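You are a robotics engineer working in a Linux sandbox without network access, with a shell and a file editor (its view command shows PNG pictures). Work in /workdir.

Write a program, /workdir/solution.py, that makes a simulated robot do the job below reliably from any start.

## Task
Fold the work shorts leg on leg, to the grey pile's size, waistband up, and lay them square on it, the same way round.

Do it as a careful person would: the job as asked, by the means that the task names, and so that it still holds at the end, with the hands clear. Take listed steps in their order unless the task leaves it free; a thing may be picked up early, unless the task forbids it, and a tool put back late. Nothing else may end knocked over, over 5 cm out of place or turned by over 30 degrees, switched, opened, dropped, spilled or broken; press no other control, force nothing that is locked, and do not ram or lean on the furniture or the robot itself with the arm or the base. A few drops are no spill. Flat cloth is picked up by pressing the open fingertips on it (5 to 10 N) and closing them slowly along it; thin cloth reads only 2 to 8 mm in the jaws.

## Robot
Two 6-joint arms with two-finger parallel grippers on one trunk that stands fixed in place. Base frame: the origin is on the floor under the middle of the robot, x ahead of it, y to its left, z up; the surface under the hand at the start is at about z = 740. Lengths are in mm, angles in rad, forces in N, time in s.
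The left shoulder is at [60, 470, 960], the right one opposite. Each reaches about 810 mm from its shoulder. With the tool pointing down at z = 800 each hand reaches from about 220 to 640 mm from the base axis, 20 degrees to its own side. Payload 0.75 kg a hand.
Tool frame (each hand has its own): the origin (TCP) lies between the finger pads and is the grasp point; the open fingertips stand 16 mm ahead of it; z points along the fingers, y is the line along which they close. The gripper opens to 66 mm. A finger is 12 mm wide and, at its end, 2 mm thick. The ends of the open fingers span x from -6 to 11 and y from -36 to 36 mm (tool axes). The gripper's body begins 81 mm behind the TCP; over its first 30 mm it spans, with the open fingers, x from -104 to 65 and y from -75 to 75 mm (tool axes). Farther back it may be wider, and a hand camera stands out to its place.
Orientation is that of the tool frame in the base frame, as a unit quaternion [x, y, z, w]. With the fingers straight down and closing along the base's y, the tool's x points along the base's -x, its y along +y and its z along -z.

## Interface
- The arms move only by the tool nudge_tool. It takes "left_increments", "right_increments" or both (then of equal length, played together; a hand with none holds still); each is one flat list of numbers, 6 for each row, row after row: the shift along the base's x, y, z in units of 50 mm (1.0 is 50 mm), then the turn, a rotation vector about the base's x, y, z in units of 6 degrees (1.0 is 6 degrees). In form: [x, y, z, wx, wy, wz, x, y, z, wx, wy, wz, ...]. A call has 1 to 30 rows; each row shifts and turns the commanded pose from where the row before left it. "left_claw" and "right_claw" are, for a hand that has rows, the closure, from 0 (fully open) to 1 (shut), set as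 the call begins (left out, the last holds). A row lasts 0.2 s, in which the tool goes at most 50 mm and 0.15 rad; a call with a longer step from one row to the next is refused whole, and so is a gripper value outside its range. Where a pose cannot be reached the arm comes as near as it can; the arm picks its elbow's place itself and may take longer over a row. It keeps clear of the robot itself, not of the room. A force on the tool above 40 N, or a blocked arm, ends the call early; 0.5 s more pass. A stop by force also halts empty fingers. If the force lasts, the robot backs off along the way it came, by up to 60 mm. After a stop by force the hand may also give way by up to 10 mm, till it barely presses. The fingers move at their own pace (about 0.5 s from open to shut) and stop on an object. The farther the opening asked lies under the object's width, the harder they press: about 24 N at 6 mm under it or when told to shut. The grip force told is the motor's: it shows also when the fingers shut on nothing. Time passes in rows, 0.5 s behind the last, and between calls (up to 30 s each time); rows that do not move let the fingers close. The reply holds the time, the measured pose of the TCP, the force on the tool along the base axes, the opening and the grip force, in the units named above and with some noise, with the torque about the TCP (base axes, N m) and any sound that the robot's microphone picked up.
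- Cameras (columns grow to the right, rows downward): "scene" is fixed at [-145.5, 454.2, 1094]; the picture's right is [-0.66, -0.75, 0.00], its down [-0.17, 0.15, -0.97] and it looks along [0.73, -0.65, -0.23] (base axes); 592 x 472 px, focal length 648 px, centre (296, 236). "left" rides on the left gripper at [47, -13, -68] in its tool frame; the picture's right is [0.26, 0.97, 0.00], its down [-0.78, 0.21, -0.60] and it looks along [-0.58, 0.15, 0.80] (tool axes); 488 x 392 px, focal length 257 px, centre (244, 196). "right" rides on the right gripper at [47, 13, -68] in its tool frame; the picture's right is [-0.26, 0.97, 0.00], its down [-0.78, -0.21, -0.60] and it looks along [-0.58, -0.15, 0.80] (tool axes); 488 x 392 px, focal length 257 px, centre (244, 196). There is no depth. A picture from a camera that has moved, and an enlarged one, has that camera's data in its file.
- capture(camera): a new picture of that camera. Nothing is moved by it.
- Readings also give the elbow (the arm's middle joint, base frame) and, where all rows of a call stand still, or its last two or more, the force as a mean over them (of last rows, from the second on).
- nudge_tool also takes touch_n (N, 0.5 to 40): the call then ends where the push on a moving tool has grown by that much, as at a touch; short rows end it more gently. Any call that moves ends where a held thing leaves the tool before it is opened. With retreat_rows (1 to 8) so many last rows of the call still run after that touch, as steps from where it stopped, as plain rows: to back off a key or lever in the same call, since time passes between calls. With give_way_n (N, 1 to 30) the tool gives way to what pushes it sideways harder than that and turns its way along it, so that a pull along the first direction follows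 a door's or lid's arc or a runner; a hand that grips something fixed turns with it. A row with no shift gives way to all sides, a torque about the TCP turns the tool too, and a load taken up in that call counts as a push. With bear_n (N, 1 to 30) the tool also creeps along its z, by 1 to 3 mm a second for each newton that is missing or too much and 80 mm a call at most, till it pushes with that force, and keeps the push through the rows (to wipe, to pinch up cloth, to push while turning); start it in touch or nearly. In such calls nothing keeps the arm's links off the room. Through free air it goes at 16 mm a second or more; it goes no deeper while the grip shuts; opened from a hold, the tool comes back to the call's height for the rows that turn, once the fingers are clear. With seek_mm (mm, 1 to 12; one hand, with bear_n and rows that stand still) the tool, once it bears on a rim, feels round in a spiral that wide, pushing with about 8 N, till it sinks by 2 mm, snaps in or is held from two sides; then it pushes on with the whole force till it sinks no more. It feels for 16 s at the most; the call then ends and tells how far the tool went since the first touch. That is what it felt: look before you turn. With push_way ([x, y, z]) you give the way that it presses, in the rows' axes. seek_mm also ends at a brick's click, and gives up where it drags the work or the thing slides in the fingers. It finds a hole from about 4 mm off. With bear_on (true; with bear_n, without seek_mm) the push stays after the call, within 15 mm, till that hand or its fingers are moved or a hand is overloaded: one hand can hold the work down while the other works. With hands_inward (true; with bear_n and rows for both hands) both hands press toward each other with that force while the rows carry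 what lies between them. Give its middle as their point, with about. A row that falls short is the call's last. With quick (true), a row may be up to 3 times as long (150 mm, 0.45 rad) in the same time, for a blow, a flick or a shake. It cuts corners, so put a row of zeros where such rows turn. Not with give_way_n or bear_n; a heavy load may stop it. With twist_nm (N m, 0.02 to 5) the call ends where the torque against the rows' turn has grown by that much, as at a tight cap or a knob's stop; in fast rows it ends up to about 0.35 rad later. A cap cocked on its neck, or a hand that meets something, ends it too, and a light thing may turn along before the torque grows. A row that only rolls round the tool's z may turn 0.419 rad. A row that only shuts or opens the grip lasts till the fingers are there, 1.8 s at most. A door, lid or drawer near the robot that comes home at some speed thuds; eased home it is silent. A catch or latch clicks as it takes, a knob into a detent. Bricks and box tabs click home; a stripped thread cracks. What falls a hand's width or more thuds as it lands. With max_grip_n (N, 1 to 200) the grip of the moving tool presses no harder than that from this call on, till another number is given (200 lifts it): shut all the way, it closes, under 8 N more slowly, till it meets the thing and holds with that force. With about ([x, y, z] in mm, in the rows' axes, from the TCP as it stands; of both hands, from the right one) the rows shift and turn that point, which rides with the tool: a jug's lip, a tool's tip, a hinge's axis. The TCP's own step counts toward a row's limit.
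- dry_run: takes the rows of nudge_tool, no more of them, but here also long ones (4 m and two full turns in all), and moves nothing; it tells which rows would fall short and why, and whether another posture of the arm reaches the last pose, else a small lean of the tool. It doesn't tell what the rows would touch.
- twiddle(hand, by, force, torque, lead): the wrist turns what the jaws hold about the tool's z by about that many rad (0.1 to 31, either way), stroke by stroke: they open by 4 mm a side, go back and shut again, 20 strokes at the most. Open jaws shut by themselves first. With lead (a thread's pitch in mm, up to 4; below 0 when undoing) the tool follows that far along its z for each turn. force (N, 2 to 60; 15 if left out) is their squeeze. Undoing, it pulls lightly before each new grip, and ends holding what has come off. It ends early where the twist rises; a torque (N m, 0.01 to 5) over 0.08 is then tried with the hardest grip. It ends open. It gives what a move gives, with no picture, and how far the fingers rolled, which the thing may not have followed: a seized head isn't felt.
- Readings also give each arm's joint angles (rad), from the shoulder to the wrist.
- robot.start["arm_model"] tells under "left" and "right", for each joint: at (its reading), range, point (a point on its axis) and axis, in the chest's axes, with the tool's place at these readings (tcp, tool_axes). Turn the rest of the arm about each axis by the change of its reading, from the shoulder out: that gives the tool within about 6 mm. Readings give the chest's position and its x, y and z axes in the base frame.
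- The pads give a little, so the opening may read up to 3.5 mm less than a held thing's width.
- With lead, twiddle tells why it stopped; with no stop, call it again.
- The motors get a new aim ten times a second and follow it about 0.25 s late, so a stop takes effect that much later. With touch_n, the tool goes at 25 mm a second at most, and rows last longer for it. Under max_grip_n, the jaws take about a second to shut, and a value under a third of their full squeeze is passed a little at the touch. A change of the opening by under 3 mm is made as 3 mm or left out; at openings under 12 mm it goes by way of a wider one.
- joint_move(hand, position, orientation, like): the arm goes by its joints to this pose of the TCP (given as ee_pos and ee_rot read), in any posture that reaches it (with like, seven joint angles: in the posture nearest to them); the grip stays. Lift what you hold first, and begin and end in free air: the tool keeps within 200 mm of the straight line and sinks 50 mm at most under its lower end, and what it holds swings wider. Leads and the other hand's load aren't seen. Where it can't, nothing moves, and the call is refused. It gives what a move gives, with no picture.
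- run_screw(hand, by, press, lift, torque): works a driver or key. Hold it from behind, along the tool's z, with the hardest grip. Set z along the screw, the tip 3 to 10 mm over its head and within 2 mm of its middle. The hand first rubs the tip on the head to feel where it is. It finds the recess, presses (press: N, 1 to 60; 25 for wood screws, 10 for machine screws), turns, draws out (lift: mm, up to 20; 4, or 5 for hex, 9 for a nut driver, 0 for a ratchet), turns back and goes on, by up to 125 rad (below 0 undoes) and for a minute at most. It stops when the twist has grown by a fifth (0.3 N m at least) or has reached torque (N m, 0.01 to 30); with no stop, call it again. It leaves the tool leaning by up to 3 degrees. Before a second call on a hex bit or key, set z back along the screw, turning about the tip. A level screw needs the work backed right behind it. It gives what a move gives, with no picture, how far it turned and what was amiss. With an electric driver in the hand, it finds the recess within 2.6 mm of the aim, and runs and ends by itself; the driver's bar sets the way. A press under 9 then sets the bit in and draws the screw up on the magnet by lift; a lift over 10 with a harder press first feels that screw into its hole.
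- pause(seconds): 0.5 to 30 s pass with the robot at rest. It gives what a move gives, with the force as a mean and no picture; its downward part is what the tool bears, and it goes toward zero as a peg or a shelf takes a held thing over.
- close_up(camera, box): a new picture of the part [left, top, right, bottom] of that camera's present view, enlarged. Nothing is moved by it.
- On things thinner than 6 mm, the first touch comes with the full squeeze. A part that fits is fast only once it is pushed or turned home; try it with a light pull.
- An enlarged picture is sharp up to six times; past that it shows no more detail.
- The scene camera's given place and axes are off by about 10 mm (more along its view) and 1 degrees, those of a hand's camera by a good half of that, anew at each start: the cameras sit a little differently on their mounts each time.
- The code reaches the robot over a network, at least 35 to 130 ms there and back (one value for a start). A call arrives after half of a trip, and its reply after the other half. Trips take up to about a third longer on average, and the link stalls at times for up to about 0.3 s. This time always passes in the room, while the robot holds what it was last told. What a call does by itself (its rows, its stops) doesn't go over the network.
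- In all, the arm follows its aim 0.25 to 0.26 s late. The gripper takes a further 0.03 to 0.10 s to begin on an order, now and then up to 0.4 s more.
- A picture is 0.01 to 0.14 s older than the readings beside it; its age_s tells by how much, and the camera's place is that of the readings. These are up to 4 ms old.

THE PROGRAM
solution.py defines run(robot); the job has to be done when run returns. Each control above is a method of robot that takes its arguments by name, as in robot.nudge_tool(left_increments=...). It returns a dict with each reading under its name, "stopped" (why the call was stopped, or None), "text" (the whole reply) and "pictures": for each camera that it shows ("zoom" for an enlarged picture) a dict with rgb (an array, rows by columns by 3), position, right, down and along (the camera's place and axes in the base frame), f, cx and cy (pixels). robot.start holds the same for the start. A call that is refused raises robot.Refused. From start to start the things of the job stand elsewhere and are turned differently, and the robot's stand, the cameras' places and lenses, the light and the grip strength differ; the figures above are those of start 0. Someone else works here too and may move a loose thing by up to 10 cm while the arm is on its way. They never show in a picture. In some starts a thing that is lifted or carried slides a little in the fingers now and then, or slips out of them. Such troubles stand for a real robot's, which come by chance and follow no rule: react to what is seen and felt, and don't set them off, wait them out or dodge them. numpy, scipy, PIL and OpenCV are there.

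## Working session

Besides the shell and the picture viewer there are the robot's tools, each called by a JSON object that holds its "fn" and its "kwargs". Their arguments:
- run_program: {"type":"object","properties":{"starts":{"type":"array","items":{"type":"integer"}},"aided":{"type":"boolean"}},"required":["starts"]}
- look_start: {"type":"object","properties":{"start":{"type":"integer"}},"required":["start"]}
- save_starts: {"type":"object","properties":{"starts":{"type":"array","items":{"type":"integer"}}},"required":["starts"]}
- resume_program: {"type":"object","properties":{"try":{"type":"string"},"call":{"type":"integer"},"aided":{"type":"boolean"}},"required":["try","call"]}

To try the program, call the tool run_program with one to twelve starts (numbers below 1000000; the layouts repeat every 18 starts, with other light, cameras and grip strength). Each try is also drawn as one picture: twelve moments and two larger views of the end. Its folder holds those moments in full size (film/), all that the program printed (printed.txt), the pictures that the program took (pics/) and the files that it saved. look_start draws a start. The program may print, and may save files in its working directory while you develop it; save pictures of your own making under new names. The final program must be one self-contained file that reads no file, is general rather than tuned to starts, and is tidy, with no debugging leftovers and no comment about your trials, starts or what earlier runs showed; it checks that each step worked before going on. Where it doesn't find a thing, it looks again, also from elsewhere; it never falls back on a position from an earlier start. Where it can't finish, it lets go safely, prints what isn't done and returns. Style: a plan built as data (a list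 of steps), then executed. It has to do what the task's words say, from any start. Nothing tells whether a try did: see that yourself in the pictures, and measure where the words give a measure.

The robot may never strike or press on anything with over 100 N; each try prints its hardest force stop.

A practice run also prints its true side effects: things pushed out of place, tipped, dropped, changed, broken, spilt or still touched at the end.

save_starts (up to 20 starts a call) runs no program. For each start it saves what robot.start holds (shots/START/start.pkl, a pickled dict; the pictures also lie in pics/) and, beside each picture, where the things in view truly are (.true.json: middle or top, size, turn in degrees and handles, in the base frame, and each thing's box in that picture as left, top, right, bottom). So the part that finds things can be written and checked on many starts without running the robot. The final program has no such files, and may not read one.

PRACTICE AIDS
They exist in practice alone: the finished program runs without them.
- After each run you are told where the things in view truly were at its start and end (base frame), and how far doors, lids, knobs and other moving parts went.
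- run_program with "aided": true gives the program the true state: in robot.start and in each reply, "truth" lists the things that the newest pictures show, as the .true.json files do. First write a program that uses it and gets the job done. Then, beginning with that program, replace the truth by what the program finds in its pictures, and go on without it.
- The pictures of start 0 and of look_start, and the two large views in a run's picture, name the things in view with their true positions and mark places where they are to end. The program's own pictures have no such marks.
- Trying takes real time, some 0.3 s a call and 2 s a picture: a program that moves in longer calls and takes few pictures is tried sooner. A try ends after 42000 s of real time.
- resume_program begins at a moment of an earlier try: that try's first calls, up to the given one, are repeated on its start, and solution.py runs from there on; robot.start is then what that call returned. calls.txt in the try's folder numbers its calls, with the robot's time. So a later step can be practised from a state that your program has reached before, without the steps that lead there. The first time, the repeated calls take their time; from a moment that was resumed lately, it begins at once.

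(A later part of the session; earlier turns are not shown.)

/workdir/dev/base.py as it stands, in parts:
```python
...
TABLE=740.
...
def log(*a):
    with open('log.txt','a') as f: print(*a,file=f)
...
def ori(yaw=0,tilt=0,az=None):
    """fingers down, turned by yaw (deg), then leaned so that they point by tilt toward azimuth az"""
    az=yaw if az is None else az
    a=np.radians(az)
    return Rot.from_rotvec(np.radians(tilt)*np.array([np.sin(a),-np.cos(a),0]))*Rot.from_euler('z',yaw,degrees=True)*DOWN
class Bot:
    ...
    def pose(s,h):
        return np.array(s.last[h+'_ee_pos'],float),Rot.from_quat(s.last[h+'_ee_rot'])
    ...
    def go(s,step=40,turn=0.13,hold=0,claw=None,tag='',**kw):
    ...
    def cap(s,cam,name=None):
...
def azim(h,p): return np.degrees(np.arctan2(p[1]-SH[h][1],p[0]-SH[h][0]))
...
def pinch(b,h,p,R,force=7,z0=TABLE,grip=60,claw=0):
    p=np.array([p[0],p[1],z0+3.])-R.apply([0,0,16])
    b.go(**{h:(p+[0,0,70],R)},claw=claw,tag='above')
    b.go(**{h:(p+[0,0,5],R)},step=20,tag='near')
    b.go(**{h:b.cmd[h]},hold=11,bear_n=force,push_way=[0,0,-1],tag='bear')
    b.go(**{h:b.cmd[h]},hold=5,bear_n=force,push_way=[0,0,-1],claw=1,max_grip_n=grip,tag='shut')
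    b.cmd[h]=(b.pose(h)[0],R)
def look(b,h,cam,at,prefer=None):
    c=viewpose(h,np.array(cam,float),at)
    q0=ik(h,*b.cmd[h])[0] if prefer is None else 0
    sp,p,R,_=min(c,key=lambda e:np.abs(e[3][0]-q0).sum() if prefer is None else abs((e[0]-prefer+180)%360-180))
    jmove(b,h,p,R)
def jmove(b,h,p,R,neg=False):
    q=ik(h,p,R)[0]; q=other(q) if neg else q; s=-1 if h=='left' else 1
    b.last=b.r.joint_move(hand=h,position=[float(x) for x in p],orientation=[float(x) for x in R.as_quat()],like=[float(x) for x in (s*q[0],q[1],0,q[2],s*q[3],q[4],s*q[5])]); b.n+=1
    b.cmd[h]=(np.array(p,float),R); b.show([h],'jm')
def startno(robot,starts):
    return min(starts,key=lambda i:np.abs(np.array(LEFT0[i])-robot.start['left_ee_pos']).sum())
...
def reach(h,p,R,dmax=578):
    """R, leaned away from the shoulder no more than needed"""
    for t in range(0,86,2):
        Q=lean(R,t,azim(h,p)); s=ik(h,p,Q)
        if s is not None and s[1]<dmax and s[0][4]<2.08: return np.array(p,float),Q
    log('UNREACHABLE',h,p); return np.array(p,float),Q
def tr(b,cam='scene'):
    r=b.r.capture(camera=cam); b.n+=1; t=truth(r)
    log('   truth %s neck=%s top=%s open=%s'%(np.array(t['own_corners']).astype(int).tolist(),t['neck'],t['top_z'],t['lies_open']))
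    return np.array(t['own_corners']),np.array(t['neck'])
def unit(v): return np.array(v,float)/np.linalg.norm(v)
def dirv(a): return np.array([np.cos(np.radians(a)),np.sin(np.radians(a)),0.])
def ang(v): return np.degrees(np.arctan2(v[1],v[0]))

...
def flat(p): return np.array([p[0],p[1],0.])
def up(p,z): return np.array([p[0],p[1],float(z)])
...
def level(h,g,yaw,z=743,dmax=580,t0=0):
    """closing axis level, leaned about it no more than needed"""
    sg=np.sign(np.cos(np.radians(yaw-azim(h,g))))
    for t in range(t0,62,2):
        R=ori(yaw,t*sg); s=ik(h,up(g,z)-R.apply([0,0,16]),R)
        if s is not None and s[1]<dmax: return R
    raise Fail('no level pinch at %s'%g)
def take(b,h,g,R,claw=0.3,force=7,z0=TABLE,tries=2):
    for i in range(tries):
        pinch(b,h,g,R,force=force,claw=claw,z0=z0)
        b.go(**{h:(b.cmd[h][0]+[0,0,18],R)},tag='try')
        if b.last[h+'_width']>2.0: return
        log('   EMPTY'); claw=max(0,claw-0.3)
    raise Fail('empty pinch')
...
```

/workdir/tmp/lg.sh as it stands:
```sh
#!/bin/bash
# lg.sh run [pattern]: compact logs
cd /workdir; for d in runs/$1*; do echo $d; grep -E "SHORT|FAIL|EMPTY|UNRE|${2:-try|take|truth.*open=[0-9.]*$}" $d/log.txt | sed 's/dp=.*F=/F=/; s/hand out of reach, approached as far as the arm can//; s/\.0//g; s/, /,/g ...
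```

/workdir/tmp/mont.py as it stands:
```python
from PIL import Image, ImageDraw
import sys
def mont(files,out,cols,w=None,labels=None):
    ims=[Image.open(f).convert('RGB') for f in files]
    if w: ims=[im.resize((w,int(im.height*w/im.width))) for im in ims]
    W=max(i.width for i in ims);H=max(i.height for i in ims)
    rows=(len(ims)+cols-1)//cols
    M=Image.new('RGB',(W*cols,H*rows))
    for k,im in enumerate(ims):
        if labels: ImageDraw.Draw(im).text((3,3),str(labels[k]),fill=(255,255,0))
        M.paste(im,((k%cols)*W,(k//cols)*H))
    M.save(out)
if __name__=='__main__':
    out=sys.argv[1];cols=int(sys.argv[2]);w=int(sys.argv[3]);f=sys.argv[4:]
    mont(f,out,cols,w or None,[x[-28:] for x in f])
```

{"fn": "run_program", "kwargs": {"starts": [10,13,15,11], "aided": true}}

```text
start 10: the program ran to its end; ended at 28 s after 16 calls; force stops 0; side effects: shorts is still touched; picture: runs/014_start10/film.png
truly, at the start (base frame, mm): work shorts middle [423.0, 0.0, 743.0], its own corners (two of the hem, then the upper outer ends) [[185.0, -317.0, 746.0], [185.0, 317.0, 746.0], [665.0, 198.0, 747.0], [664.0, -195.0, 750.0]], the middle of its top edge [665.0, 0.0, 743.0], 100% lying open; scrap tray middle [280.0, -420.0, 756.0], turned -90.0 degrees
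truly, at the end (base frame, mm): work shorts middle [423.0, -19.0, 752.0], its own corners (two of the hem, then the upper outer ends) [[193.0, -313.0, 744.0], [256.0, 314.0, 746.0], [561.0, 8.0, 830.0], [671.0, -185.0, 749.0]], the middle of its top edge [667.0, 10.0, 746.0], 80% lying open
FAIL handover empty

start 13: the program ran to its end; ended at 28 s after 16 calls; force stops 0; side effects: shorts is still touched; picture: runs/014_start13/film.png
truly, at the start (base frame, mm): work shorts middle [423.0, 0.0, 743.0], its own corners (two of the hem, then the upper outer ends) [[185.0, -317.0, 746.0], [185.0, 317.0, 746.0], [665.0, 198.0, 747.0], [664.0, -195.0, 750.0]], the middle of its top edge [665.0, 0.0, 743.0], 100% lying open; scrap tray middle [280.0, -420.0, 756.0], turned -90.0 degrees; folded shorts middle [336.0, 491.0, 764.0], turned -88.0 degrees
truly, at the end (base frame, mm): work shorts middle [423.0, -27.0, 756.0], its own corners (two of the hem, then the upper outer ends) [[196.0, -312.0, 744.0], [273.0, 302.0, 746.0], [558.0, -11.0, 824.0], [673.0, -183.0, 749.0]], the middle of its top edge [662.0, -9.0, 773.0], 76% lying open
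FAIL handover empty

start 15: the program ran to its end; ended at 28 s after 16 calls; force stops 0; side effects: shorts is still touched; picture: runs/014_start15/film.png
truly, at the start (base frame, mm): work shorts middle [423.0, 0.0, 743.0], its own corners (two of the hem, then the upper outer ends) [[185.0, -317.0, 746.0], [185.0, 317.0, 746.0], [665.0, 198.0, 747.0], [664.0, -195.0, 750.0]], the middle of its top edge [665.0, 0.0, 743.0], 100% lying open; scrap tray middle [280.0, -420.0, 756.0], turned -90.0 degrees; folded shorts middle [427.0, 501.0, 764.0], turned -84.0 degrees
truly, at the end (base frame, mm): work shorts middle [424.0, -18.0, 752.0], its own corners (two of the hem, then the upper outer ends) [[192.0, -313.0, 744.0], [252.0, 314.0, 744.0], [558.0, 2.0, 835.0], [670.0, -186.0, 750.0]], the middle of its top edge [664.0, 9.0, 757.0], 81% lying open
FAIL handover empty

start 11: the program ran to its end; ended at 27 s after 16 calls; force stops 0; side effects: shorts is still touched; picture: runs/014_start11/film.png
truly, at the start (base frame, mm): work shorts middle [423.0, 0.0, 743.0], its own corners (two of the hem, then the upper outer ends) [[185.0, -317.0, 746.0], [185.0, 317.0, 746.0], [665.0, 198.0, 747.0], [664.0, -195.0, 750.0]], the middle of its top edge [665.0, 0.0, 743.0], 100% lying open; scrap tray middle [280.0, -420.0, 756.0], turned -90.0 degrees; folded shorts middle [357.0, 505.0, 764.0], turned -90.0 degrees; folded shorts middle [351.0, 511.0, 748.0], turned -92.0 degrees
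truly, at the end (base frame, mm): work shorts middle [422.0, -18.0, 752.0], its own corners (two of the hem, then the upper outer ends) [[191.0, -313.0, 744.0], [242.0, 315.0, 742.0], [566.0, 12.0, 836.0], [669.0, -189.0, 750.0]], the middle of its top edge [666.0, 6.0, 753.0], 82% lying open
FAIL handover empty
```

```bash
cd /workdir; tmp/lg.sh 014
```

```text
runs/014_start10
    [[185,-317,746],[185,317,746],[665,198,747],[664,-195,750]] neck=[665,0,743] top=757 open=1
#6 try t=11.2 left p=[634.1 173.6 762.3] F=[ 3.5 -3.7  2. ] w=4.2 g=20.2 
    [[193,-313,743],[256,314,745],[560,7,828],[671,-185,749]] neck=[667,10,748] top=849 open=0.8
#16 take t=28.1 right p=[565.7   7.3 792.3] F=[-1.2 -0.7  0.1] w=0 g=0 
FAIL handover empty
runs/014_start11
    [[185,-317,746],[185,317,746],[665,198,747],[664,-195,750]] neck=[665,0,743] top=757 open=1
#6 try t=14.6 left p=[633.6 168.6 759.5] F=[ 6.2 -5.3  1.8] w=2.5 g=32 
    [[191,-313,744],[241,316,742],[564,8,830],[669,-189,750]] neck=[666,6,754] top=852 open=0.82
#16 take t=26.5 right p=[565.2   6.6 800.8] F=[-1.2 -1.1  0.5] w=0 g=24.8 
FAIL handover empty
runs/014_start13
    [[185,-317,746],[185,317,746],[665,198,747],[664,-195,750]] neck=[665,0,743] top=757 open=1
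#6 try t=14.4 left p=[634.6 168.  757.4] F=[ 4.4 -2.9  3. ] w=5.2 g=7.7 
    [[196,-312,744],[268,305,744],[554,-15,823],[673,-182,749]] neck=[657,-14,776] top=862 open=0.76
#16 take t=27.5 right p=[560.6   4.9 798.3] F=[-0.3 -0.5 -0.6] w=0 g=22.4 
FAIL handover empty
runs/014_start15
    [[185,-317,746],[185,317,746],[665,198,747],[664,-195,750]] neck=[665,0,743] top=757 open=1
#6 try t=14.4 left p=[640.1 175.3 763.6] F=[ 7.2 -3.9  1.2] w=3 g=15.2 
    [[192,-313,744],[247,316,743],[558,1,834],[670,-186,750]] neck=[666,10,750] top=851 open=0.81
#16 take t=27.8 right p=[565.7   4.8 800.7] F=[-0.6 -1.7  0.4] w=1.9 g=28 
FAIL handover empty
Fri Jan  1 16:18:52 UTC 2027
```

```bash
cd /workdir; cut -c1-150 runs/014_start10/log.txt | grep -v truth; python3 tmp/mont.py tmp/m1.png 4 400 $(for k in 10 13 15; do ls runs/014_start$k/pics/*.png | grep -v 000_ | grep -v scene; ls runs/014_start$k/film/11*; done)
```

```text
#2 above t=2.7 left p=[638.2 185.2 823.7] dp=[-6.5  5.8 -4.1] dr=[-0.   1.2  0.1] F=[-5.5  3.2  0.8] w=42.9 g=0.0 
#3 near t=4.1 left p=[640.1 182.5 766.7] dp=[-4.6  3.1  3.9] dr=[-0.6  0.2 -0.1] F=[-0.3 -0.2  2.1] w=42.9 g=0.1 
#4 bear t=7.2 left p=[641.  181.5 761.8] dp=[-3.7  2.1 -1. ] dr=[-0.9 -0.2  0.1] F=[-2.4  0.7  8.7] w=42.9 g=0.0 
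#5 shut t=10.4 left p=[638.  171.9 762.1] dp=[-6.7 -7.5 -0.7] dr=[-1.4 -0.3 -0.7] F=[-2.3  0.1  8.7] w=4.2 g=20.0 
#6 try t=11.2 left p=[634.1 173.6 762.3] dp=[ -3.9   1.7 -17.8] dr=[-0.7  1.1 -0.5] F=[ 3.5 -3.7  2. ] w=4.2 g=20.2 
#8 hang t=14.8 left p=[549.7  11.5 851.2] dp=[ -0.3  11.5 -28.8] dr=[ 1.5  0.6 -0.1] F=[ 5.1 -5.2 -1.4] w=4.2 g=19.9 
#10 jm t=18.4 right p=[499.5 -54.1 812.2] dp=[-1.3  0.7 -4.5] dr=[-0.2  0.8  0.1] F=[0.1 0.5 1.6] w=65.9 g=0.0 
#11  t=19.2 right p=[499.4 -54.3 812. ] dp=[-1.4  0.5 -4.7] dr=[-0.2  0.8  0.1] F=[0.4 0.2 1.2] w=65.9 g=0.1 
#13 enter t=20.8 right p=[563.9   5.7 793. ] dp=[-1.8 -1.8 -8.7] dr=[-0.4  0.9  0.1] F=[-3.7 -3.3  4.5] w=65.9 g=0.0 
#14 settle t=21.6 right p=[565.4   6.7 791.2] dp=[ -2.5  -3.  -21. ] dr=[-0.8  1.6 -0.1] F=[-2.2 -2.4  5.1] w=65.9 g=0.1 
#16 take t=28.1 right p=[565.7   7.3 792.3] dp=[ -2.2  -2.4 -19.9] dr=[-1.1  1.4  0.1] F=[-1.2 -0.7  0.1] w=0.0 g=0.0 
FAIL handover empty
```

View /workdir/tmp/m1.png

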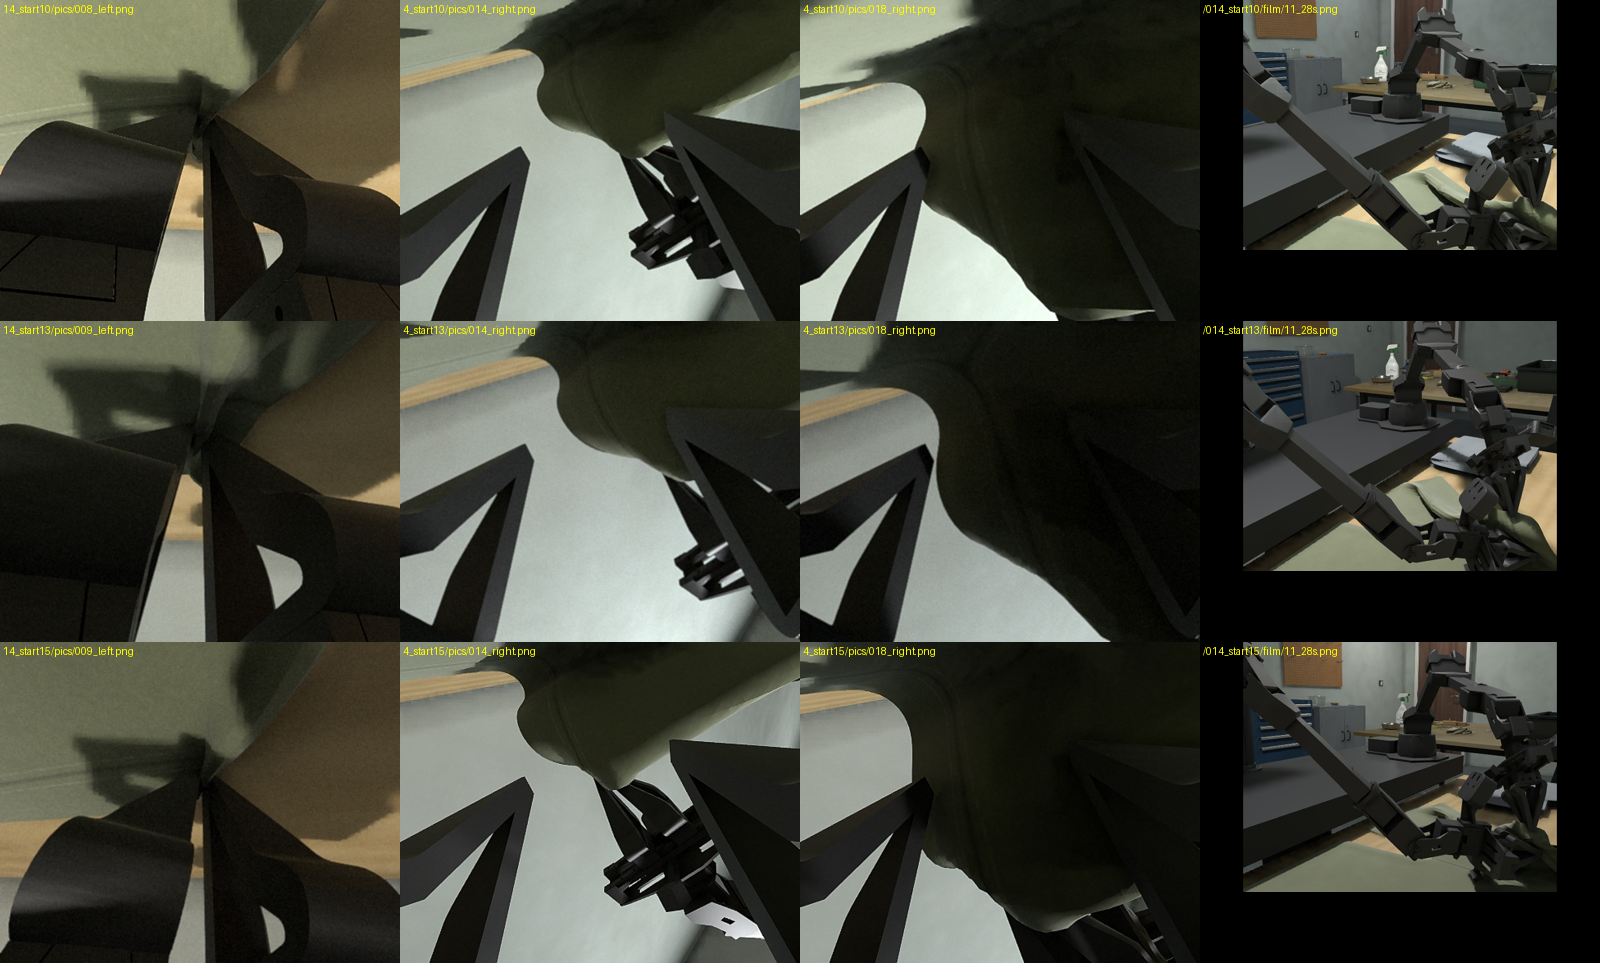

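```bash
cd /workdir
cat > dev/e10.py <<'E'
L='left'; Rt='right'
@guard
def run(robot):
    b=Bot(robot); k=startno(robot,[10,13,15,11]); c,neck=tr(b)
    gl=flat(c[2])+dirv(235)*30; gr=flat(c[3])+dirv(125)*30
    take(b,L,gl,level(L,gl,azim(L,gl)),claw=0.3); take(b,Rt,gr,level(Rt,gr,azim(Rt,gr)),claw=0.3)
    def both(x,z,t): return dict(left=reach(L,[x,178,z],ori(-20,t)),right=reach(Rt,[x,-178,z],ori(20,t)))
    w=[both(600,850,25),both(470,915,25),both(340,860,30),both(275,800,30)]
    b.go(left=[e[L] for e in w],right=[e[Rt] for e in w],step=30,tag='flip')
    b.go(left=b.cmd[L],right=b.cmd[Rt],claw=0.3,hold=2)
    w=[both(268,830,10),both(330,950,0)]
    b.go(left=[e[L] for e in w],right=[e[Rt] for e in w],step=30,claw=0); b.cap(L); b.cap(Rt); c0,_=tr(b)
    T={'i7':dict(force=7,claw=0),'i20':dict(force=20,claw=0),'i3':dict(force=3,claw=0.45),'i12':dict(force=12,claw=0.3),'e7':dict(force=7,claw=0),'e15':dict(force=15,claw=0.3),'r10':dict(force=10,claw=0)}
    plan={10:['e7','i7','i3','i20'],13:['e15','i20','i7','i3'],15:['i3','r10','i20','i7'],11:['i7','e7','i12','i20']}[k]
    for n,name in enumerate(plan):
        h=(Rt,L)[n%2]; s=1 if h==L else -1; c0,_=tr(b); W=c0[2 if h==L else 3]; t=T[name]; x=W[0]+100
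        if name[0]=='i': g=np.array([x-10,W[1]-s*(45 if n<2 else 80),0]); R=ori(0 if n<2 else -90*s)
        else: g=np.array([x,W[1]+s*(25+12-33*(1-t['claw'])),0]); R=ori(0) if name[0]=='e' else ori(0,8,-90*s)
        b.go(**{h:(up(g,850),R)},claw=t['claw']); b.cap(h)
        pinch(b,h,g,R,z0=TABLE+6,**t); b.cap(h); c1,_=tr(b); p=b.cmd[h][0]
        b.go(**{h:(p+[0,0,75],R)},step=20,hold=1,tag='lift'); c2,_=tr(b); b.cap(h); b.cap(L if h==Rt else Rt)
        i,j=(1,2) if h==L else (0,3)
        log('RESULT',name,h,'w',b.last[h+'_width'],'hem moved',c1[i]-c0[i],c2[i]-c0[i],'waist moved',c1[j]-c0[j],c2[j]-c0[j])
        b.go(**{h:(p+[0,s*15,8],R)},step=20); b.go(**{h:b.cmd[h]},claw=0,hold=2); b.go(**{h:[(p+[0,s*15,70],R),([330,178*s,950],ori(-20*s))]})
E
cat dev/base.py dev/e10.py > solution.py; python3 dev/mock.py 10 | head
```

```text
start 10
  call 12: left platform [275. 178. 800.]
  call 12: right platform [ 275. -178.  800.]
  call 13: left platform [275. 178. 800.]
  call 13: right platform [ 275. -178.  800.]
  call 19: right out of reach [ 583.2 -190.2  891.7]
  call 21: right out of reach [ 764. -199.  835.]
  call 22: right out of reach [ 764.  -199.   818.7]
  call 23: right out of reach [ 764. -199.  770.]
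  call 24: right out of reach [ 764. -199.  770.]
```

```bash
cd /workdir; sed -i 's/both(340,860,30),both(275,800,30)/both(340,860,25),both(272,795,15)/; s/both(268,830,10)/both(255,830,5)/' dev/e10.py; cat dev/base.py dev/e10.py > solution.py; python3 dev/mock.py 10 | head -3
```

```text
start 10
  call 19: right out of reach [ 583.2 -190.2  891.7]
  call 21: right out of reach [ 764. -199.  835.]
```

{"fn": "run_program", "kwargs": {"starts": [10,13,15,11], "aided": true}}

```text
start 10: the program ran to its end; ended at 108 s after 81 calls; force stops 0; side effects: none; picture: runs/015_start10/film.png
truly, at the start (base frame, mm): work shorts middle [423.0, 0.0, 743.0], its own corners (two of the hem, then the upper outer ends) [[185.0, -317.0, 746.0], [185.0, 317.0, 746.0], [665.0, 198.0, 747.0], [664.0, -195.0, 750.0]], the middle of its top edge [665.0, 0.0, 743.0], 100% lying open; scrap tray middle [280.0, -420.0, 756.0], turned -90.0 degrees
truly, at the end (base frame, mm): work shorts middle [340.0, 3.0, 747.0], its own corners (two of the hem, then the upper outer ends) [[222.0, -318.0, 744.0], [247.0, 322.0, 742.0], [335.0, 187.0, 751.0], [322.0, -175.0, 757.0]], the middle of its top edge [331.0, 6.0, 750.0], 54% lying open; scrap tray middle [280.0, -420.0, 756.0], turned -90.0 degrees; folded shorts middle [370.0, 494.0, 764.0], turned -94.0 degrees; folded shorts middle [364.0, 500.0, 748.0], turned -97.0 degrees

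start 13: the program ran to its end; ended at 117 s after 81 calls; force stops 0; side effects: none; picture: runs/015_start13/film.png
truly, at the start (base frame, mm): work shorts middle [423.0, 0.0, 743.0], its own corners (two of the hem, then the upper outer ends) [[185.0, -317.0, 746.0], [185.0, 317.0, 746.0], [665.0, 198.0, 747.0], [664.0, -195.0, 750.0]], the middle of its top edge [665.0, 0.0, 743.0], 100% lying open; scrap tray middle [280.0, -420.0, 756.0], turned -90.0 degrees; folded shorts middle [336.0, 491.0, 764.0], turned -88.0 degrees
truly, at the end (base frame, mm): work shorts middle [329.0, 3.0, 746.0], its own corners (two of the hem, then the upper outer ends) [[226.0, -317.0, 742.0], [205.0, 315.0, 743.0], [310.0, 179.0, 756.0], [330.0, -183.0, 762.0]], the middle of its top edge [320.0, 1.0, 750.0], 55% lying open; scrap tray middle [280.0, -420.0, 756.0], turned -90.0 degrees; folded shorts middle [336.0, 491.0, 764.0], turned -88.0 degrees; folded shorts middle [329.0, 496.0, 748.0], turned -91.0 degrees

start 15: the program ran to its end; ended at 110 s after 81 calls; force stops 0; side effects: none; picture: runs/015_start15/film.png
truly, at the start (base frame, mm): work shorts middle [423.0, 0.0, 743.0], its own corners (two of the hem, then the upper outer ends) [[185.0, -317.0, 746.0], [185.0, 317.0, 746.0], [665.0, 198.0, 747.0], [664.0, -195.0, 750.0]], the middle of its top edge [665.0, 0.0, 743.0], 100% lying open; scrap tray middle [280.0, -420.0, 756.0], turned -90.0 degrees; folded shorts middle [427.0, 501.0, 764.0], turned -84.0 degrees
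truly, at the end (base frame, mm): work shorts middle [344.0, -8.0, 747.0], its own corners (two of the hem, then the upper outer ends) [[223.0, -326.0, 744.0], [246.0, 313.0, 743.0], [337.0, 163.0, 756.0], [326.0, -188.0, 757.0]], the middle of its top edge [334.0, -7.0, 749.0], 54% lying open; scrap tray middle [280.0, -420.0, 756.0], turned -90.0 degrees; folded shorts middle [427.0, 501.0, 764.0], turned -84.0 degrees; folded shorts middle [421.0, 506.0, 748.0], turned -87.0 degrees

start 11: the program ran to its end; ended at 104 s after 81 calls; force stops 0; side effects: none; picture: runs/015_start11/film.png
truly, at the start (base frame, mm): work shorts middle [423.0, 0.0, 743.0], its own corners (two of the hem, then the upper outer ends) [[185.0, -317.0, 746.0], [185.0, 317.0, 746.0], [665.0, 198.0, 747.0], [664.0, -195.0, 750.0]], the middle of its top edge [665.0, 0.0, 743.0], 100% lying open; scrap tray middle [280.0, -420.0, 756.0], turned -90.0 degrees; folded shorts middle [357.0, 505.0, 764.0], turned -90.0 degrees; folded shorts middle [351.0, 511.0, 748.0], turned -92.0 degrees
truly, at the end (base frame, mm): work shorts middle [344.0, 9.0, 746.0], its own corners (two of the hem, then the upper outer ends) [[217.0, -313.0, 745.0], [235.0, 330.0, 744.0], [338.0, 191.0, 754.0], [332.0, -175.0, 766.0]], the middle of its top edge [334.0, 17.0, 750.0], 56% lying open; scrap tray middle [280.0, -420.0, 756.0], turned -90.0 degrees; folded shorts middle [357.0, 505.0, 764.0], turned -90.0 degrees; folded shorts middle [351.0, 511.0, 748.0], turned -92.0 degrees
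```

```bash
cd /workdir; tmp/lg.sh 015 'RESULT|try|shut' | cut -c1-160
```

```text
runs/015_start10
#5 shut t=10 left p=[637.2 168.6 762.1] F=[ 0.8 -1.5  7.8] w=5.1 g=12.3 
#6 try t=11.3 left p=[632.3 171.6 762.2] F=[ 6.9 -5.2  0.9] w=4.5 g=20.2 
#10 shut t=20.8 right p=[ 637.3 -158.3  761.3] F=[-3.6 -0.4  8.4] w=5.4 g=12.7 
#11 try t=21.7 right p=[ 632.2 -159.3  761.5] F=[7.8 6.8 1.9] w=5.1 g=12.4 
   SHORT ["right : row 1 (row 1: the arm can't take that pose from this posture; short by 0 mm and 087 rad)"]
#24 shut t=40.9 right p=[ 403.7 -204.1  761.6] F=[0.4 0.8 9.5] w=8.6 g=19.1 
RESULT e7 right w 8.3 hem moved [12. -8. -1.] [ 27. -18.  -1.] waist moved [  0. -13.   0.] [ -1. -22.  24.]
#40 shut t=58.2 left p=[399.2 109.6 759.9] F=[-1.8  1.2  8.9] w=11.2 g=19.2 
RESULT i7 left w 8.3 hem moved [15.  1. -1.] [32.  5. -2.] waist moved [0. 4. 0.] [ 5.  9. 23.]
#56 shut t=79.9 right p=[405.3 -99.9 761.9] F=[-1.8 -1.2  3.6] w=2.6 g=4.8 
RESULT i3 right w 2.6 hem moved [0. 0. 0.] [ 1.  0. -1.] waist moved [5. 0. 0.] [ 6. -4.  6.]
#72 shut t=98.9 left p=[406.5  92.6 759. ] F=[-5.2  2.7 20.4] w=11.2 g=19.9 
RESULT i20 left w 7.7 hem moved [18. -5.  0.] [23.  1. -1.] waist moved [21. -6.  0.] [21.  4.  0.]
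runs/015_start11
#5 shut t=13.3 left p=[640.9 171.2 759. ] F=[-2.1 -0.3  8.3] w=3.1 g=14.7 
#6 try t=14.1 left p=[637.9 173.1 759.4] F=[ 5.2 -4.5  1.7] w=3 g=14.8 
#10 shut t=22.9 right p=[ 638.1 -167.7  758.9] F=[-3.5 -2.   8.7] w=2.5 g=32.3 
#11 try t=23.6 right p=[ 635.5 -169.   759.2] F=[4.3 2.5 2.3] w=2.5 g=32.7 
#24 shut t=41.1 right p=[ 401.2 -136.9  758.8] F=[-0.2  1.   8.7] w=2.4 g=32.3 
RESULT i7 right w 2.4 hem moved [16. -1.  1.] [25. -4.  0.] waist moved [7. 1. 0.] [-10.  -5.  28.]
#40 shut t=57.4 left p=[415.8 177.5 760.5] F=[-0.3  0.8  7.6] w=8.7 g=21.5 
RESULT e7 left w 8.5 hem moved [16.  3. -1.] [31. 10. -3.] waist moved [5. 8. 4.] [ 1. 11. 36.]
#56 shut t=74.2 right p=[410.6 -95.7 757.1] F=[-1.  -1.6 11.8] w=10.3 g=29.4 
RESULT i12 right w 10 hem moved [ 4.  3. -1.] [13. -1. -2.] waist moved [8. 1. 1.] [ 5. -4.  4.]
#72 shut t=96.1 left p=[416.2  94.5 759.3] F=[-4.4  3.3 21.4] w=8.5 g=16.8 
RESULT i20 left w 7.9 hem moved [ 22. -11.   0.] [25. -3.  0.] waist moved [24. -6. -2.] [20.  3.  2.]
runs/015_start13
#5 shut t=13.6 left p=[640.6 170.7 757.4] F=[-2.6  1.   9.4] w=7.4 g=5.6 
#6 try t=14.4 left p=[637.5 172.3 757.8] F=[ 6.2 -3.8  2.2] w=6.7 g=3.5 
#10 shut t=24.2 right p=[ 637.4 -167.4  759.9] F=[-2.7  0.2  7.7] w=3 g=29.6 
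#11 try t=25 right p=[ 634.5 -169.2  760.4] F=[ 5.7  4.1 -0.3] w=3 g=28.9 
#24 shut t=46.4 right p=[ 413.1 -203.   757.6] F=[-3.5 -3.3 15.6] w=3 g=7.7 
RESULT e15 right w 2.6 hem moved [ 8. -3.  0.] [10. -6. -1.] waist moved [ 3. -5.  3.] [ 1. -6. 16.]
#40 shut t=63.6 left p=[396. 124. 759.] F=[-3.1  4.4 20.4] w=8.5 g=28.8 
RESULT i20 left w 5.9 hem moved [28. -4. -1.] [31.  3. -1.] waist moved [10. -2.  0.] [ 5. 10. 20.]
#56 shut t=85.5 right p=[404.8 -97.3 755.5] F=[-1.  -0.9  9.2] w=7 g=10.3 
RESULT i7 right w 5.2 hem moved [12. -1. -2.] [23. -3. -2.] waist moved [ 9. -1. -1.] [ 8. -6. -1.]
#72 shut t=109.1 left p=[388.  100.2 759.5] F=[1.  0.1 4.1] w=2.2 g=28.8 
RESULT i3 left w 2.2 hem moved [ 1.  0. -1.] [ 2.  1. -2.] waist moved [ 4. -1.  0.] [6. 1. 9.]
runs/015_start15
#5 shut t=13.6 left p=[641.2 171.5 763.2] F=[-1.5  0.6  8.2] w=3.4 g=7.5 
#6 try t=14.4 left p=[637.7 173.2 763.8] F=[ 7.  -4.2  2.4] w=3.4 g=7 
#10 shut t=24.7 right p=[ 637.3 -165.5  759.9] F=[-2.8  0.7  9.8] w=4.6 g=33 
#11 try t=25.4 right p=[ 634.  -166.3  760.1] F=[6.5 5.7 1.2] w=4.6 g=33.1 
#24 shut t=46.3 right p=[ 386.7 -148.3  760.5] F=[-0.3 -0.7  5.2] w=2.7 g=13.5 
RESULT i3 right w 2.3 hem moved [ 4. -1.  1.] [ 4. -1.  0.] waist moved [ 3. -1.  0.] [-3. -4. 27.]
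#40 shut t=66.2 left p=[409.7 172.5 761. ] F=[-2.8  2.6 10.7] w=2.7 g=14.3 
RESULT r10 left w 2.3 hem moved [16. -1.  0.] [11.  1. -2.] waist moved [3. 3. 1.] [ 0.  6. 17.]
#56 shut t=83.9 right p=[395.7 -96.1 759. ] F=[-3.7 -2.1 21.9] w=6.8 g=27.8 
RESULT i20 right w 6.5 hem moved [28.  7.  0.] [35. -3.  0.] waist moved [24.  4. -1.] [22. -6.  5.]
#72 shut t=102.2 left p=[399.5  71.6 760.1] F=[-0.5 -2.   7.4] w=9.5 g=32.9 
RESULT i7 left w 5.3 hem moved [18. -6. -1.] [38. -2. -2.] waist moved [15. -5.  0.] [23.  2.  5.]
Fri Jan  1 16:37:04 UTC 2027
```

```bash
cd /workdir
ls runs/015_start10/pics | grep -E '(left|right).png' | tr '\n' ' '; python3 - <<'E'
import glob,os
f=[]
for k in (10,13):
    L=sorted(p for p in glob.glob(f'/workdir/runs/015_start{k}/pics/*.png') if 'scene' not in p and '000_' not in p)[2:]
    f+=[L[4*i+2] for i in range(4)]+[L[4*i+3] for i in range(4)]
os.system('cd /workdir; python3 tmp/mont.py tmp/m1.png 4 400 '+' '.join(f))
E
```

```text
000_left.png 000_right.png 019_left.png 020_right.png 024_right.png 030_right.png 034_right.png 035_left.png 042_left.png 048_left.png 052_left.png 053_right.png 059_right.png 066_right.png 070_right.png 071_left.png 078_left.png 084_left.png 088_left.png 089_right.png 
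```

View /workdir/tmp/m1.png

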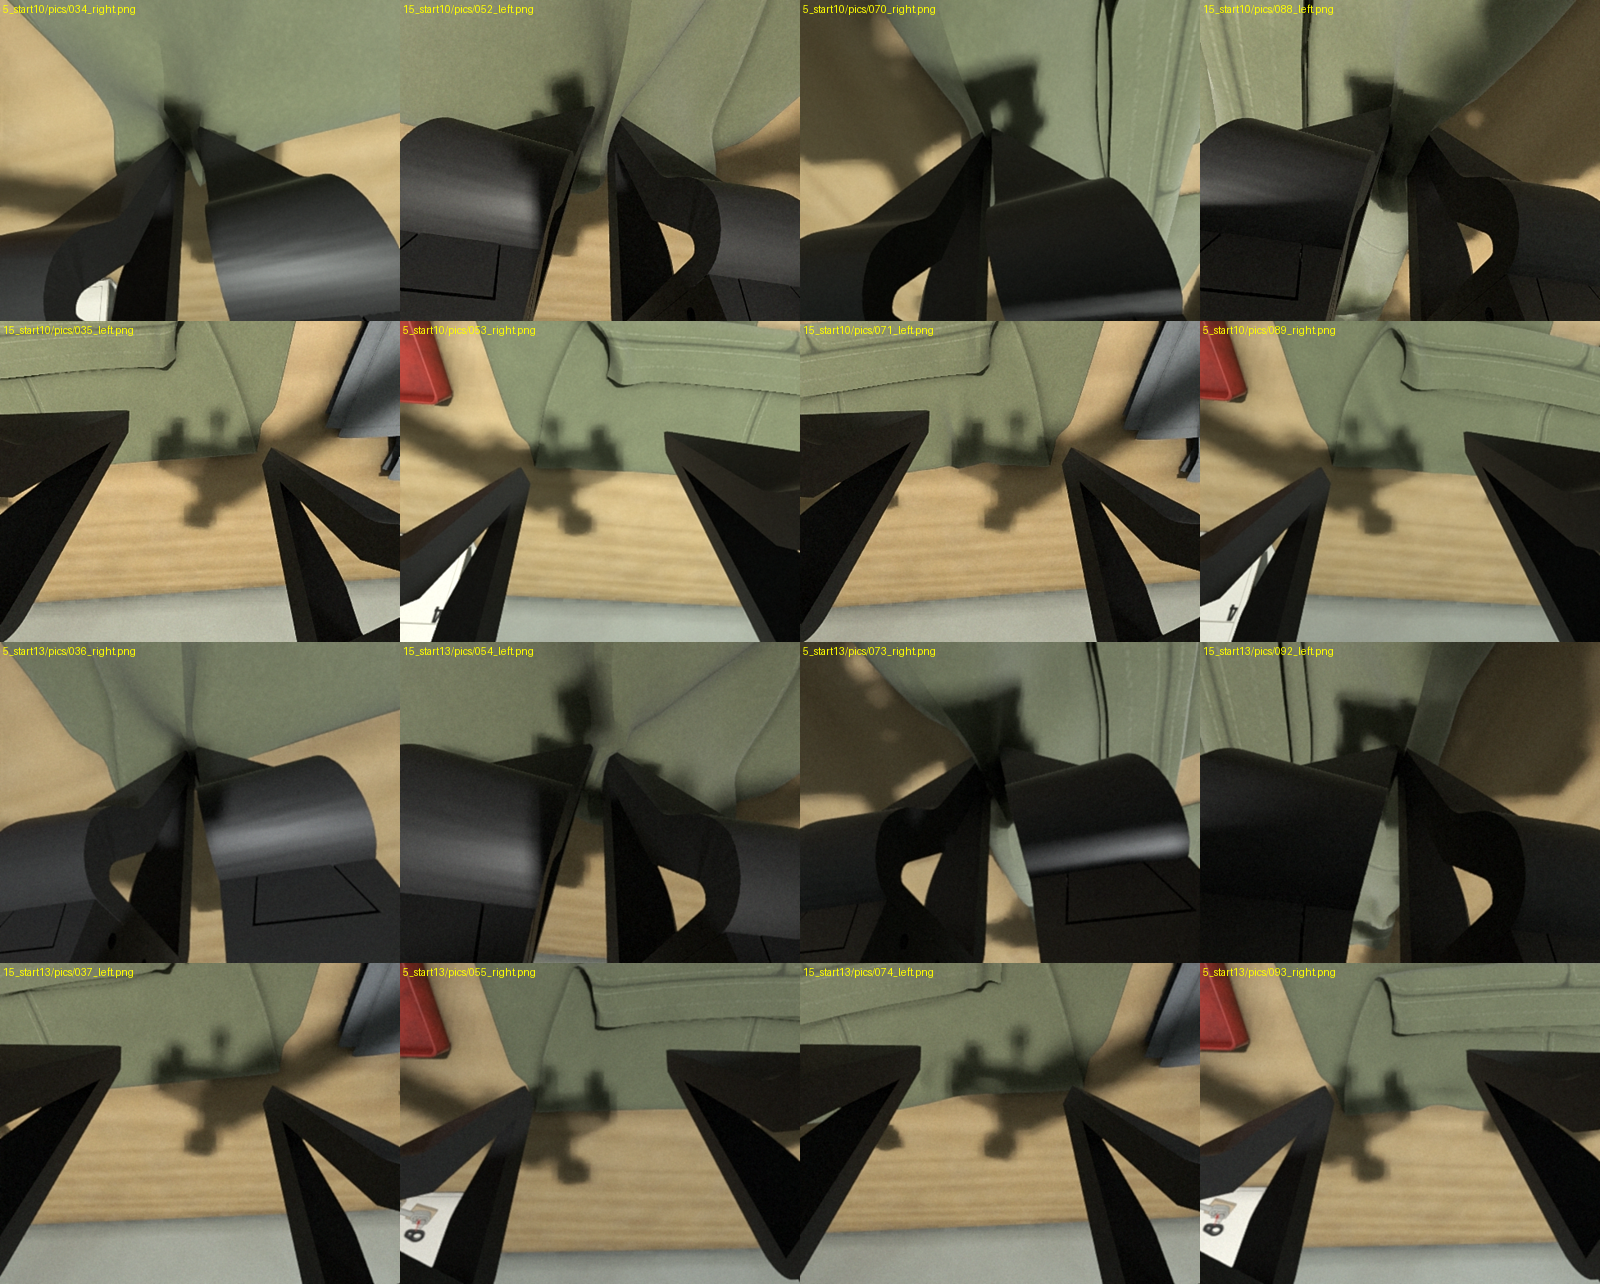

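```bash
cd /workdir
cat > dev/e11.py <<'E'
L='left'; Rt='right'
@guard
def run(robot):
    b=Bot(robot); k=startno(robot,[10,13,15,11]); c,neck=tr(b); o=flat((c[0]+c[1])/2)
    def snap():
        look(b,Rt,o+[245,-140,1150],o+[245,-60,745],prefer=180); b.cap(Rt); return tr(b)
    def to(h,P,R,z):
        b.go(**{h:reach(h,up(P,z),R,590)},step=20); e=z-b.pose(h)[0][2]
        if abs(e)>5: b.go(**{h:(b.cmd[h][0]+[0,0,e*1.3],b.cmd[h][1])},tag='trim')
    def letgo(h,d,wipe):
        b.go(**{h:b.cmd[h]},claw=0.6,hold=2,tag='open'); p,R=b.cmd[h]
        b.go(**{h:[reach(h,p+d*wipe+[0,0,3],R,594),reach(h,p+d*wipe+[0,0,90],R,594)]},step=15,tag='wipe')
    wipe=40 if k in(10,13) else 12
    g=flat(c[2])+dirv(240)*20; y=azim(L,g); take(b,L,g,level(L,g,y),claw=0.4)
    P=o+[345,-15,0]; y2={10:-45,13:45,15:-45,11:-10}[k]
    b.go(left=[reach(L,g+[-10,-25,830],ori(y)),reach(L,(g+P)/2+[0,0,880],ori((y+y2)/2)),reach(L,P+[10,20,820],ori(y2))],step=25,tag='wflip'); to(L,P,ori(y2),772); tr(b)
    letgo(L,unit(P-g),wipe); b.go(left=([400,330,950],ori(0)),claw=0.4); c,_=snap()
    b.go(right=(b.cmd[Rt][0]+[-60,-160,0],b.cmd[Rt][1]))
    a=ang(c[1]-o-[0,35,0])-90; g=flat(c[1])+dirv(a)*30+dirv(a-90)*22; g[0]=max(g[0],222); log('a',a)
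    take(b,L,g,ori(max(a,-20),-10),claw=0.4)
    P=o+[50,-165,0]; y2={10:0,13:0,15:-30,11:-70}[k]
    b.go(left=[(g+[0,-30,840],ori(a)),reach(L,o+[70,130,940],ori(y2/2)),reach(L,o+[70,-30,930],ori(y2)),reach(L,P+[10,20,830],ori(y2))],step=30,tag='hflip'); to(L,P+[10,0,0],ori(y2),775); tr(b)
    letgo(L,dirv(-85),wipe); b.go(left=([360,330,950],ori(0)),claw=0.4); c,neck=snap()
    a=ang(neck-c[2])+45; g=flat(c[2])+dirv(a)*38; y=azim(Rt,g); R=level(Rt,g,y)
    jmove(b,Rt,*reach(Rt,up(g,880),R)); b.cap(Rt); take(b,Rt,g,R,claw=0.45,force=3,z0=TABLE+5); b.cap(Rt); tr(b)
    t=flat(c[3])+dirv(130)*42; y2=y+130-a; log('a',a,'y2',y2)
    b.go(right=[reach(Rt,g+[5,-20,810],R),reach(Rt,(g+t)/2+[0,0,825],ori((y+y2)/2)),reach(Rt,t+[0,0,800],ori(y2))],step=20,tag='wplace'); to(Rt,t,ori(y2),768); tr(b)
    letgo(Rt,dirv(-50),15); c,_=snap()
    g=flat(c[1])+[30,30,0]; g[0]=max(g[0],222); R=ori(0,-10)
    jmove(b,Rt,up(g,900),R); b.cap(Rt); take(b,Rt,g,R,claw=0.45,force=3,z0=TABLE+5); b.cap(Rt); tr(b)
    t=flat(c[0])+g-flat(c[1]); t[0]=max(t[0],222)
    b.go(right=[(g+[0,-15,795],R),(t+[0,10,795],R)],step=20,tag='hplace'); to(Rt,t,R,768); tr(b)
    letgo(Rt,dirv(-90),15); snap()
E
cat dev/base.py dev/e11.py > solution.py; python3 dev/mock.py 10 13 11 15| head -30
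```

```text
start 10
FAIL no level pinch at [691.9 171.1   0. ]
  time 50 calls 30
start 13
FAIL no level pinch at [691.9 171.1   0. ]
  time 50 calls 30
start 11
  call 23: left platform [ 245. -165.  775.]
  call 25: left platform [ 245. -165.  775.]
  call 26: left platform [ 246. -177.  778.]
FAIL no level pinch at [691.9 171.1   0. ]
  time 49 calls 30
start 15
  call 23: left platform [ 245. -165.  775.]
  call 25: left platform [ 245. -165.  775.]
  call 26: left platform [ 246. -177.  778.]
FAIL no level pinch at [691.9 171.1   0. ]
  time 49 calls 30
```

```bash
cd /workdir; sed -i 's/P=o+\[50,-165,0\]/P=o+[60,-165,0]/; s/to(L,P+\[10,0,0\],ori(y2),775)/to(L,P+[15,0,0],ori(y2),775)/' dev/e11.py; cat dev/base.py dev/e11.py > solution.py; python3 dev/mock.py 11 15| head -30
```

```text
start 11
  call 23: left platform [ 260. -165.  775.]
  call 25: left platform [ 260. -165.  775.]
  call 26: left platform [ 261. -177.  778.]
FAIL no level pinch at [691.9 171.1   0. ]
  time 49 calls 30
start 15
FAIL no level pinch at [691.9 171.1   0. ]
  time 49 calls 30
```

{"fn": "run_program", "kwargs": {"starts": [10,13,15,11], "aided": true}}

```text
start 10: the program ran to its end; ended at 102 s after 67 calls; force stops 0; side effects: none; picture: runs/016_start10/film.png
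truly, at the start (base frame, mm): work shorts middle [423.0, 0.0, 743.0], its own corners (two of the hem, then the upper outer ends) [[185.0, -317.0, 746.0], [185.0, 317.0, 746.0], [665.0, 198.0, 747.0], [664.0, -195.0, 750.0]], the middle of its top edge [665.0, 0.0, 743.0], 100% lying open; scrap tray middle [280.0, -420.0, 756.0], turned -90.0 degrees
truly, at the end (base frame, mm): work shorts middle [426.0, -148.0, 747.0], its own corners (two of the hem, then the upper outer ends) [[189.0, -310.0, 742.0], [198.0, -315.0, 754.0], [630.0, -218.0, 755.0], [671.0, -205.0, 748.0]], the middle of its top edge [670.0, -46.0, 767.0], 49% lying open; folded shorts middle [370.0, 494.0, 764.0], turned -94.0 degrees; folded shorts middle [364.0, 500.0, 748.0], turned -97.0 degrees

start 13: the program ran to its end; ended at 105 s after 66 calls; force stops 0; side effects: none; picture: runs/016_start13/film.png
truly, at the start (base frame, mm): work shorts middle [423.0, 0.0, 743.0], its own corners (two of the hem, then the upper outer ends) [[185.0, -317.0, 746.0], [185.0, 317.0, 746.0], [665.0, 198.0, 747.0], [664.0, -195.0, 750.0]], the middle of its top edge [665.0, 0.0, 743.0], 100% lying open; scrap tray middle [280.0, -420.0, 756.0], turned -90.0 degrees; folded shorts middle [336.0, 491.0, 764.0], turned -88.0 degrees
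truly, at the end (base frame, mm): work shorts middle [418.0, -143.0, 747.0], its own corners (two of the hem, then the upper outer ends) [[188.0, -314.0, 742.0], [189.0, -310.0, 747.0], [619.0, -215.0, 746.0], [666.0, -193.0, 748.0]], the middle of its top edge [661.0, -39.0, 766.0], 50% lying open; folded shorts middle [336.0, 491.0, 764.0], turned -88.0 degrees; folded shorts middle [329.0, 496.0, 748.0], turned -91.0 degrees

start 15: the program ran to its end; ended at 98 s after 66 calls; force stops 0; side effects: none; picture: runs/016_start15/film.png
truly, at the start (base frame, mm): work shorts middle [423.0, 0.0, 743.0], its own corners (two of the hem, then the upper outer ends) [[185.0, -317.0, 746.0], [185.0, 317.0, 746.0], [665.0, 198.0, 747.0], [664.0, -195.0, 750.0]], the middle of its top edge [665.0, 0.0, 743.0], 100% lying open; scrap tray middle [280.0, -420.0, 756.0], turned -90.0 degrees; folded shorts middle [427.0, 501.0, 764.0], turned -84.0 degrees
truly, at the end (base frame, mm): work shorts middle [427.0, -146.0, 747.0], its own corners (two of the hem, then the upper outer ends) [[181.0, -320.0, 742.0], [192.0, -255.0, 746.0], [638.0, -197.0, 758.0], [666.0, -224.0, 749.0]], the middle of its top edge [668.0, -32.0, 749.0], 51% lying open; folded shorts middle [427.0, 501.0, 764.0], turned -84.0 degrees; folded shorts middle [421.0, 506.0, 748.0], turned -87.0 degrees

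start 11: the program ran to its end; ended at 96 s after 66 calls; force stops 0; side effects: none; picture: runs/016_start11/film.png
truly, at the start (base frame, mm): work shorts middle [423.0, 0.0, 743.0], its own corners (two of the hem, then the upper outer ends) [[185.0, -317.0, 746.0], [185.0, 317.0, 746.0], [665.0, 198.0, 747.0], [664.0, -195.0, 750.0]], the middle of its top edge [665.0, 0.0, 743.0], 100% lying open; scrap tray middle [280.0, -420.0, 756.0], turned -90.0 degrees; folded shorts middle [357.0, 505.0, 764.0], turned -90.0 degrees; folded shorts middle [351.0, 511.0, 748.0], turned -92.0 degrees
truly, at the end (base frame, mm): work shorts middle [432.0, -146.0, 747.0], its own corners (two of the hem, then the upper outer ends) [[190.0, -302.0, 742.0], [194.0, -301.0, 751.0], [630.0, -224.0, 753.0], [673.0, -213.0, 748.0]], the middle of its top edge [681.0, -53.0, 768.0], 50% lying open; folded shorts middle [357.0, 505.0, 764.0], turned -90.0 degrees; folded shorts middle [351.0, 511.0, 748.0], turned -92.0 degrees
```

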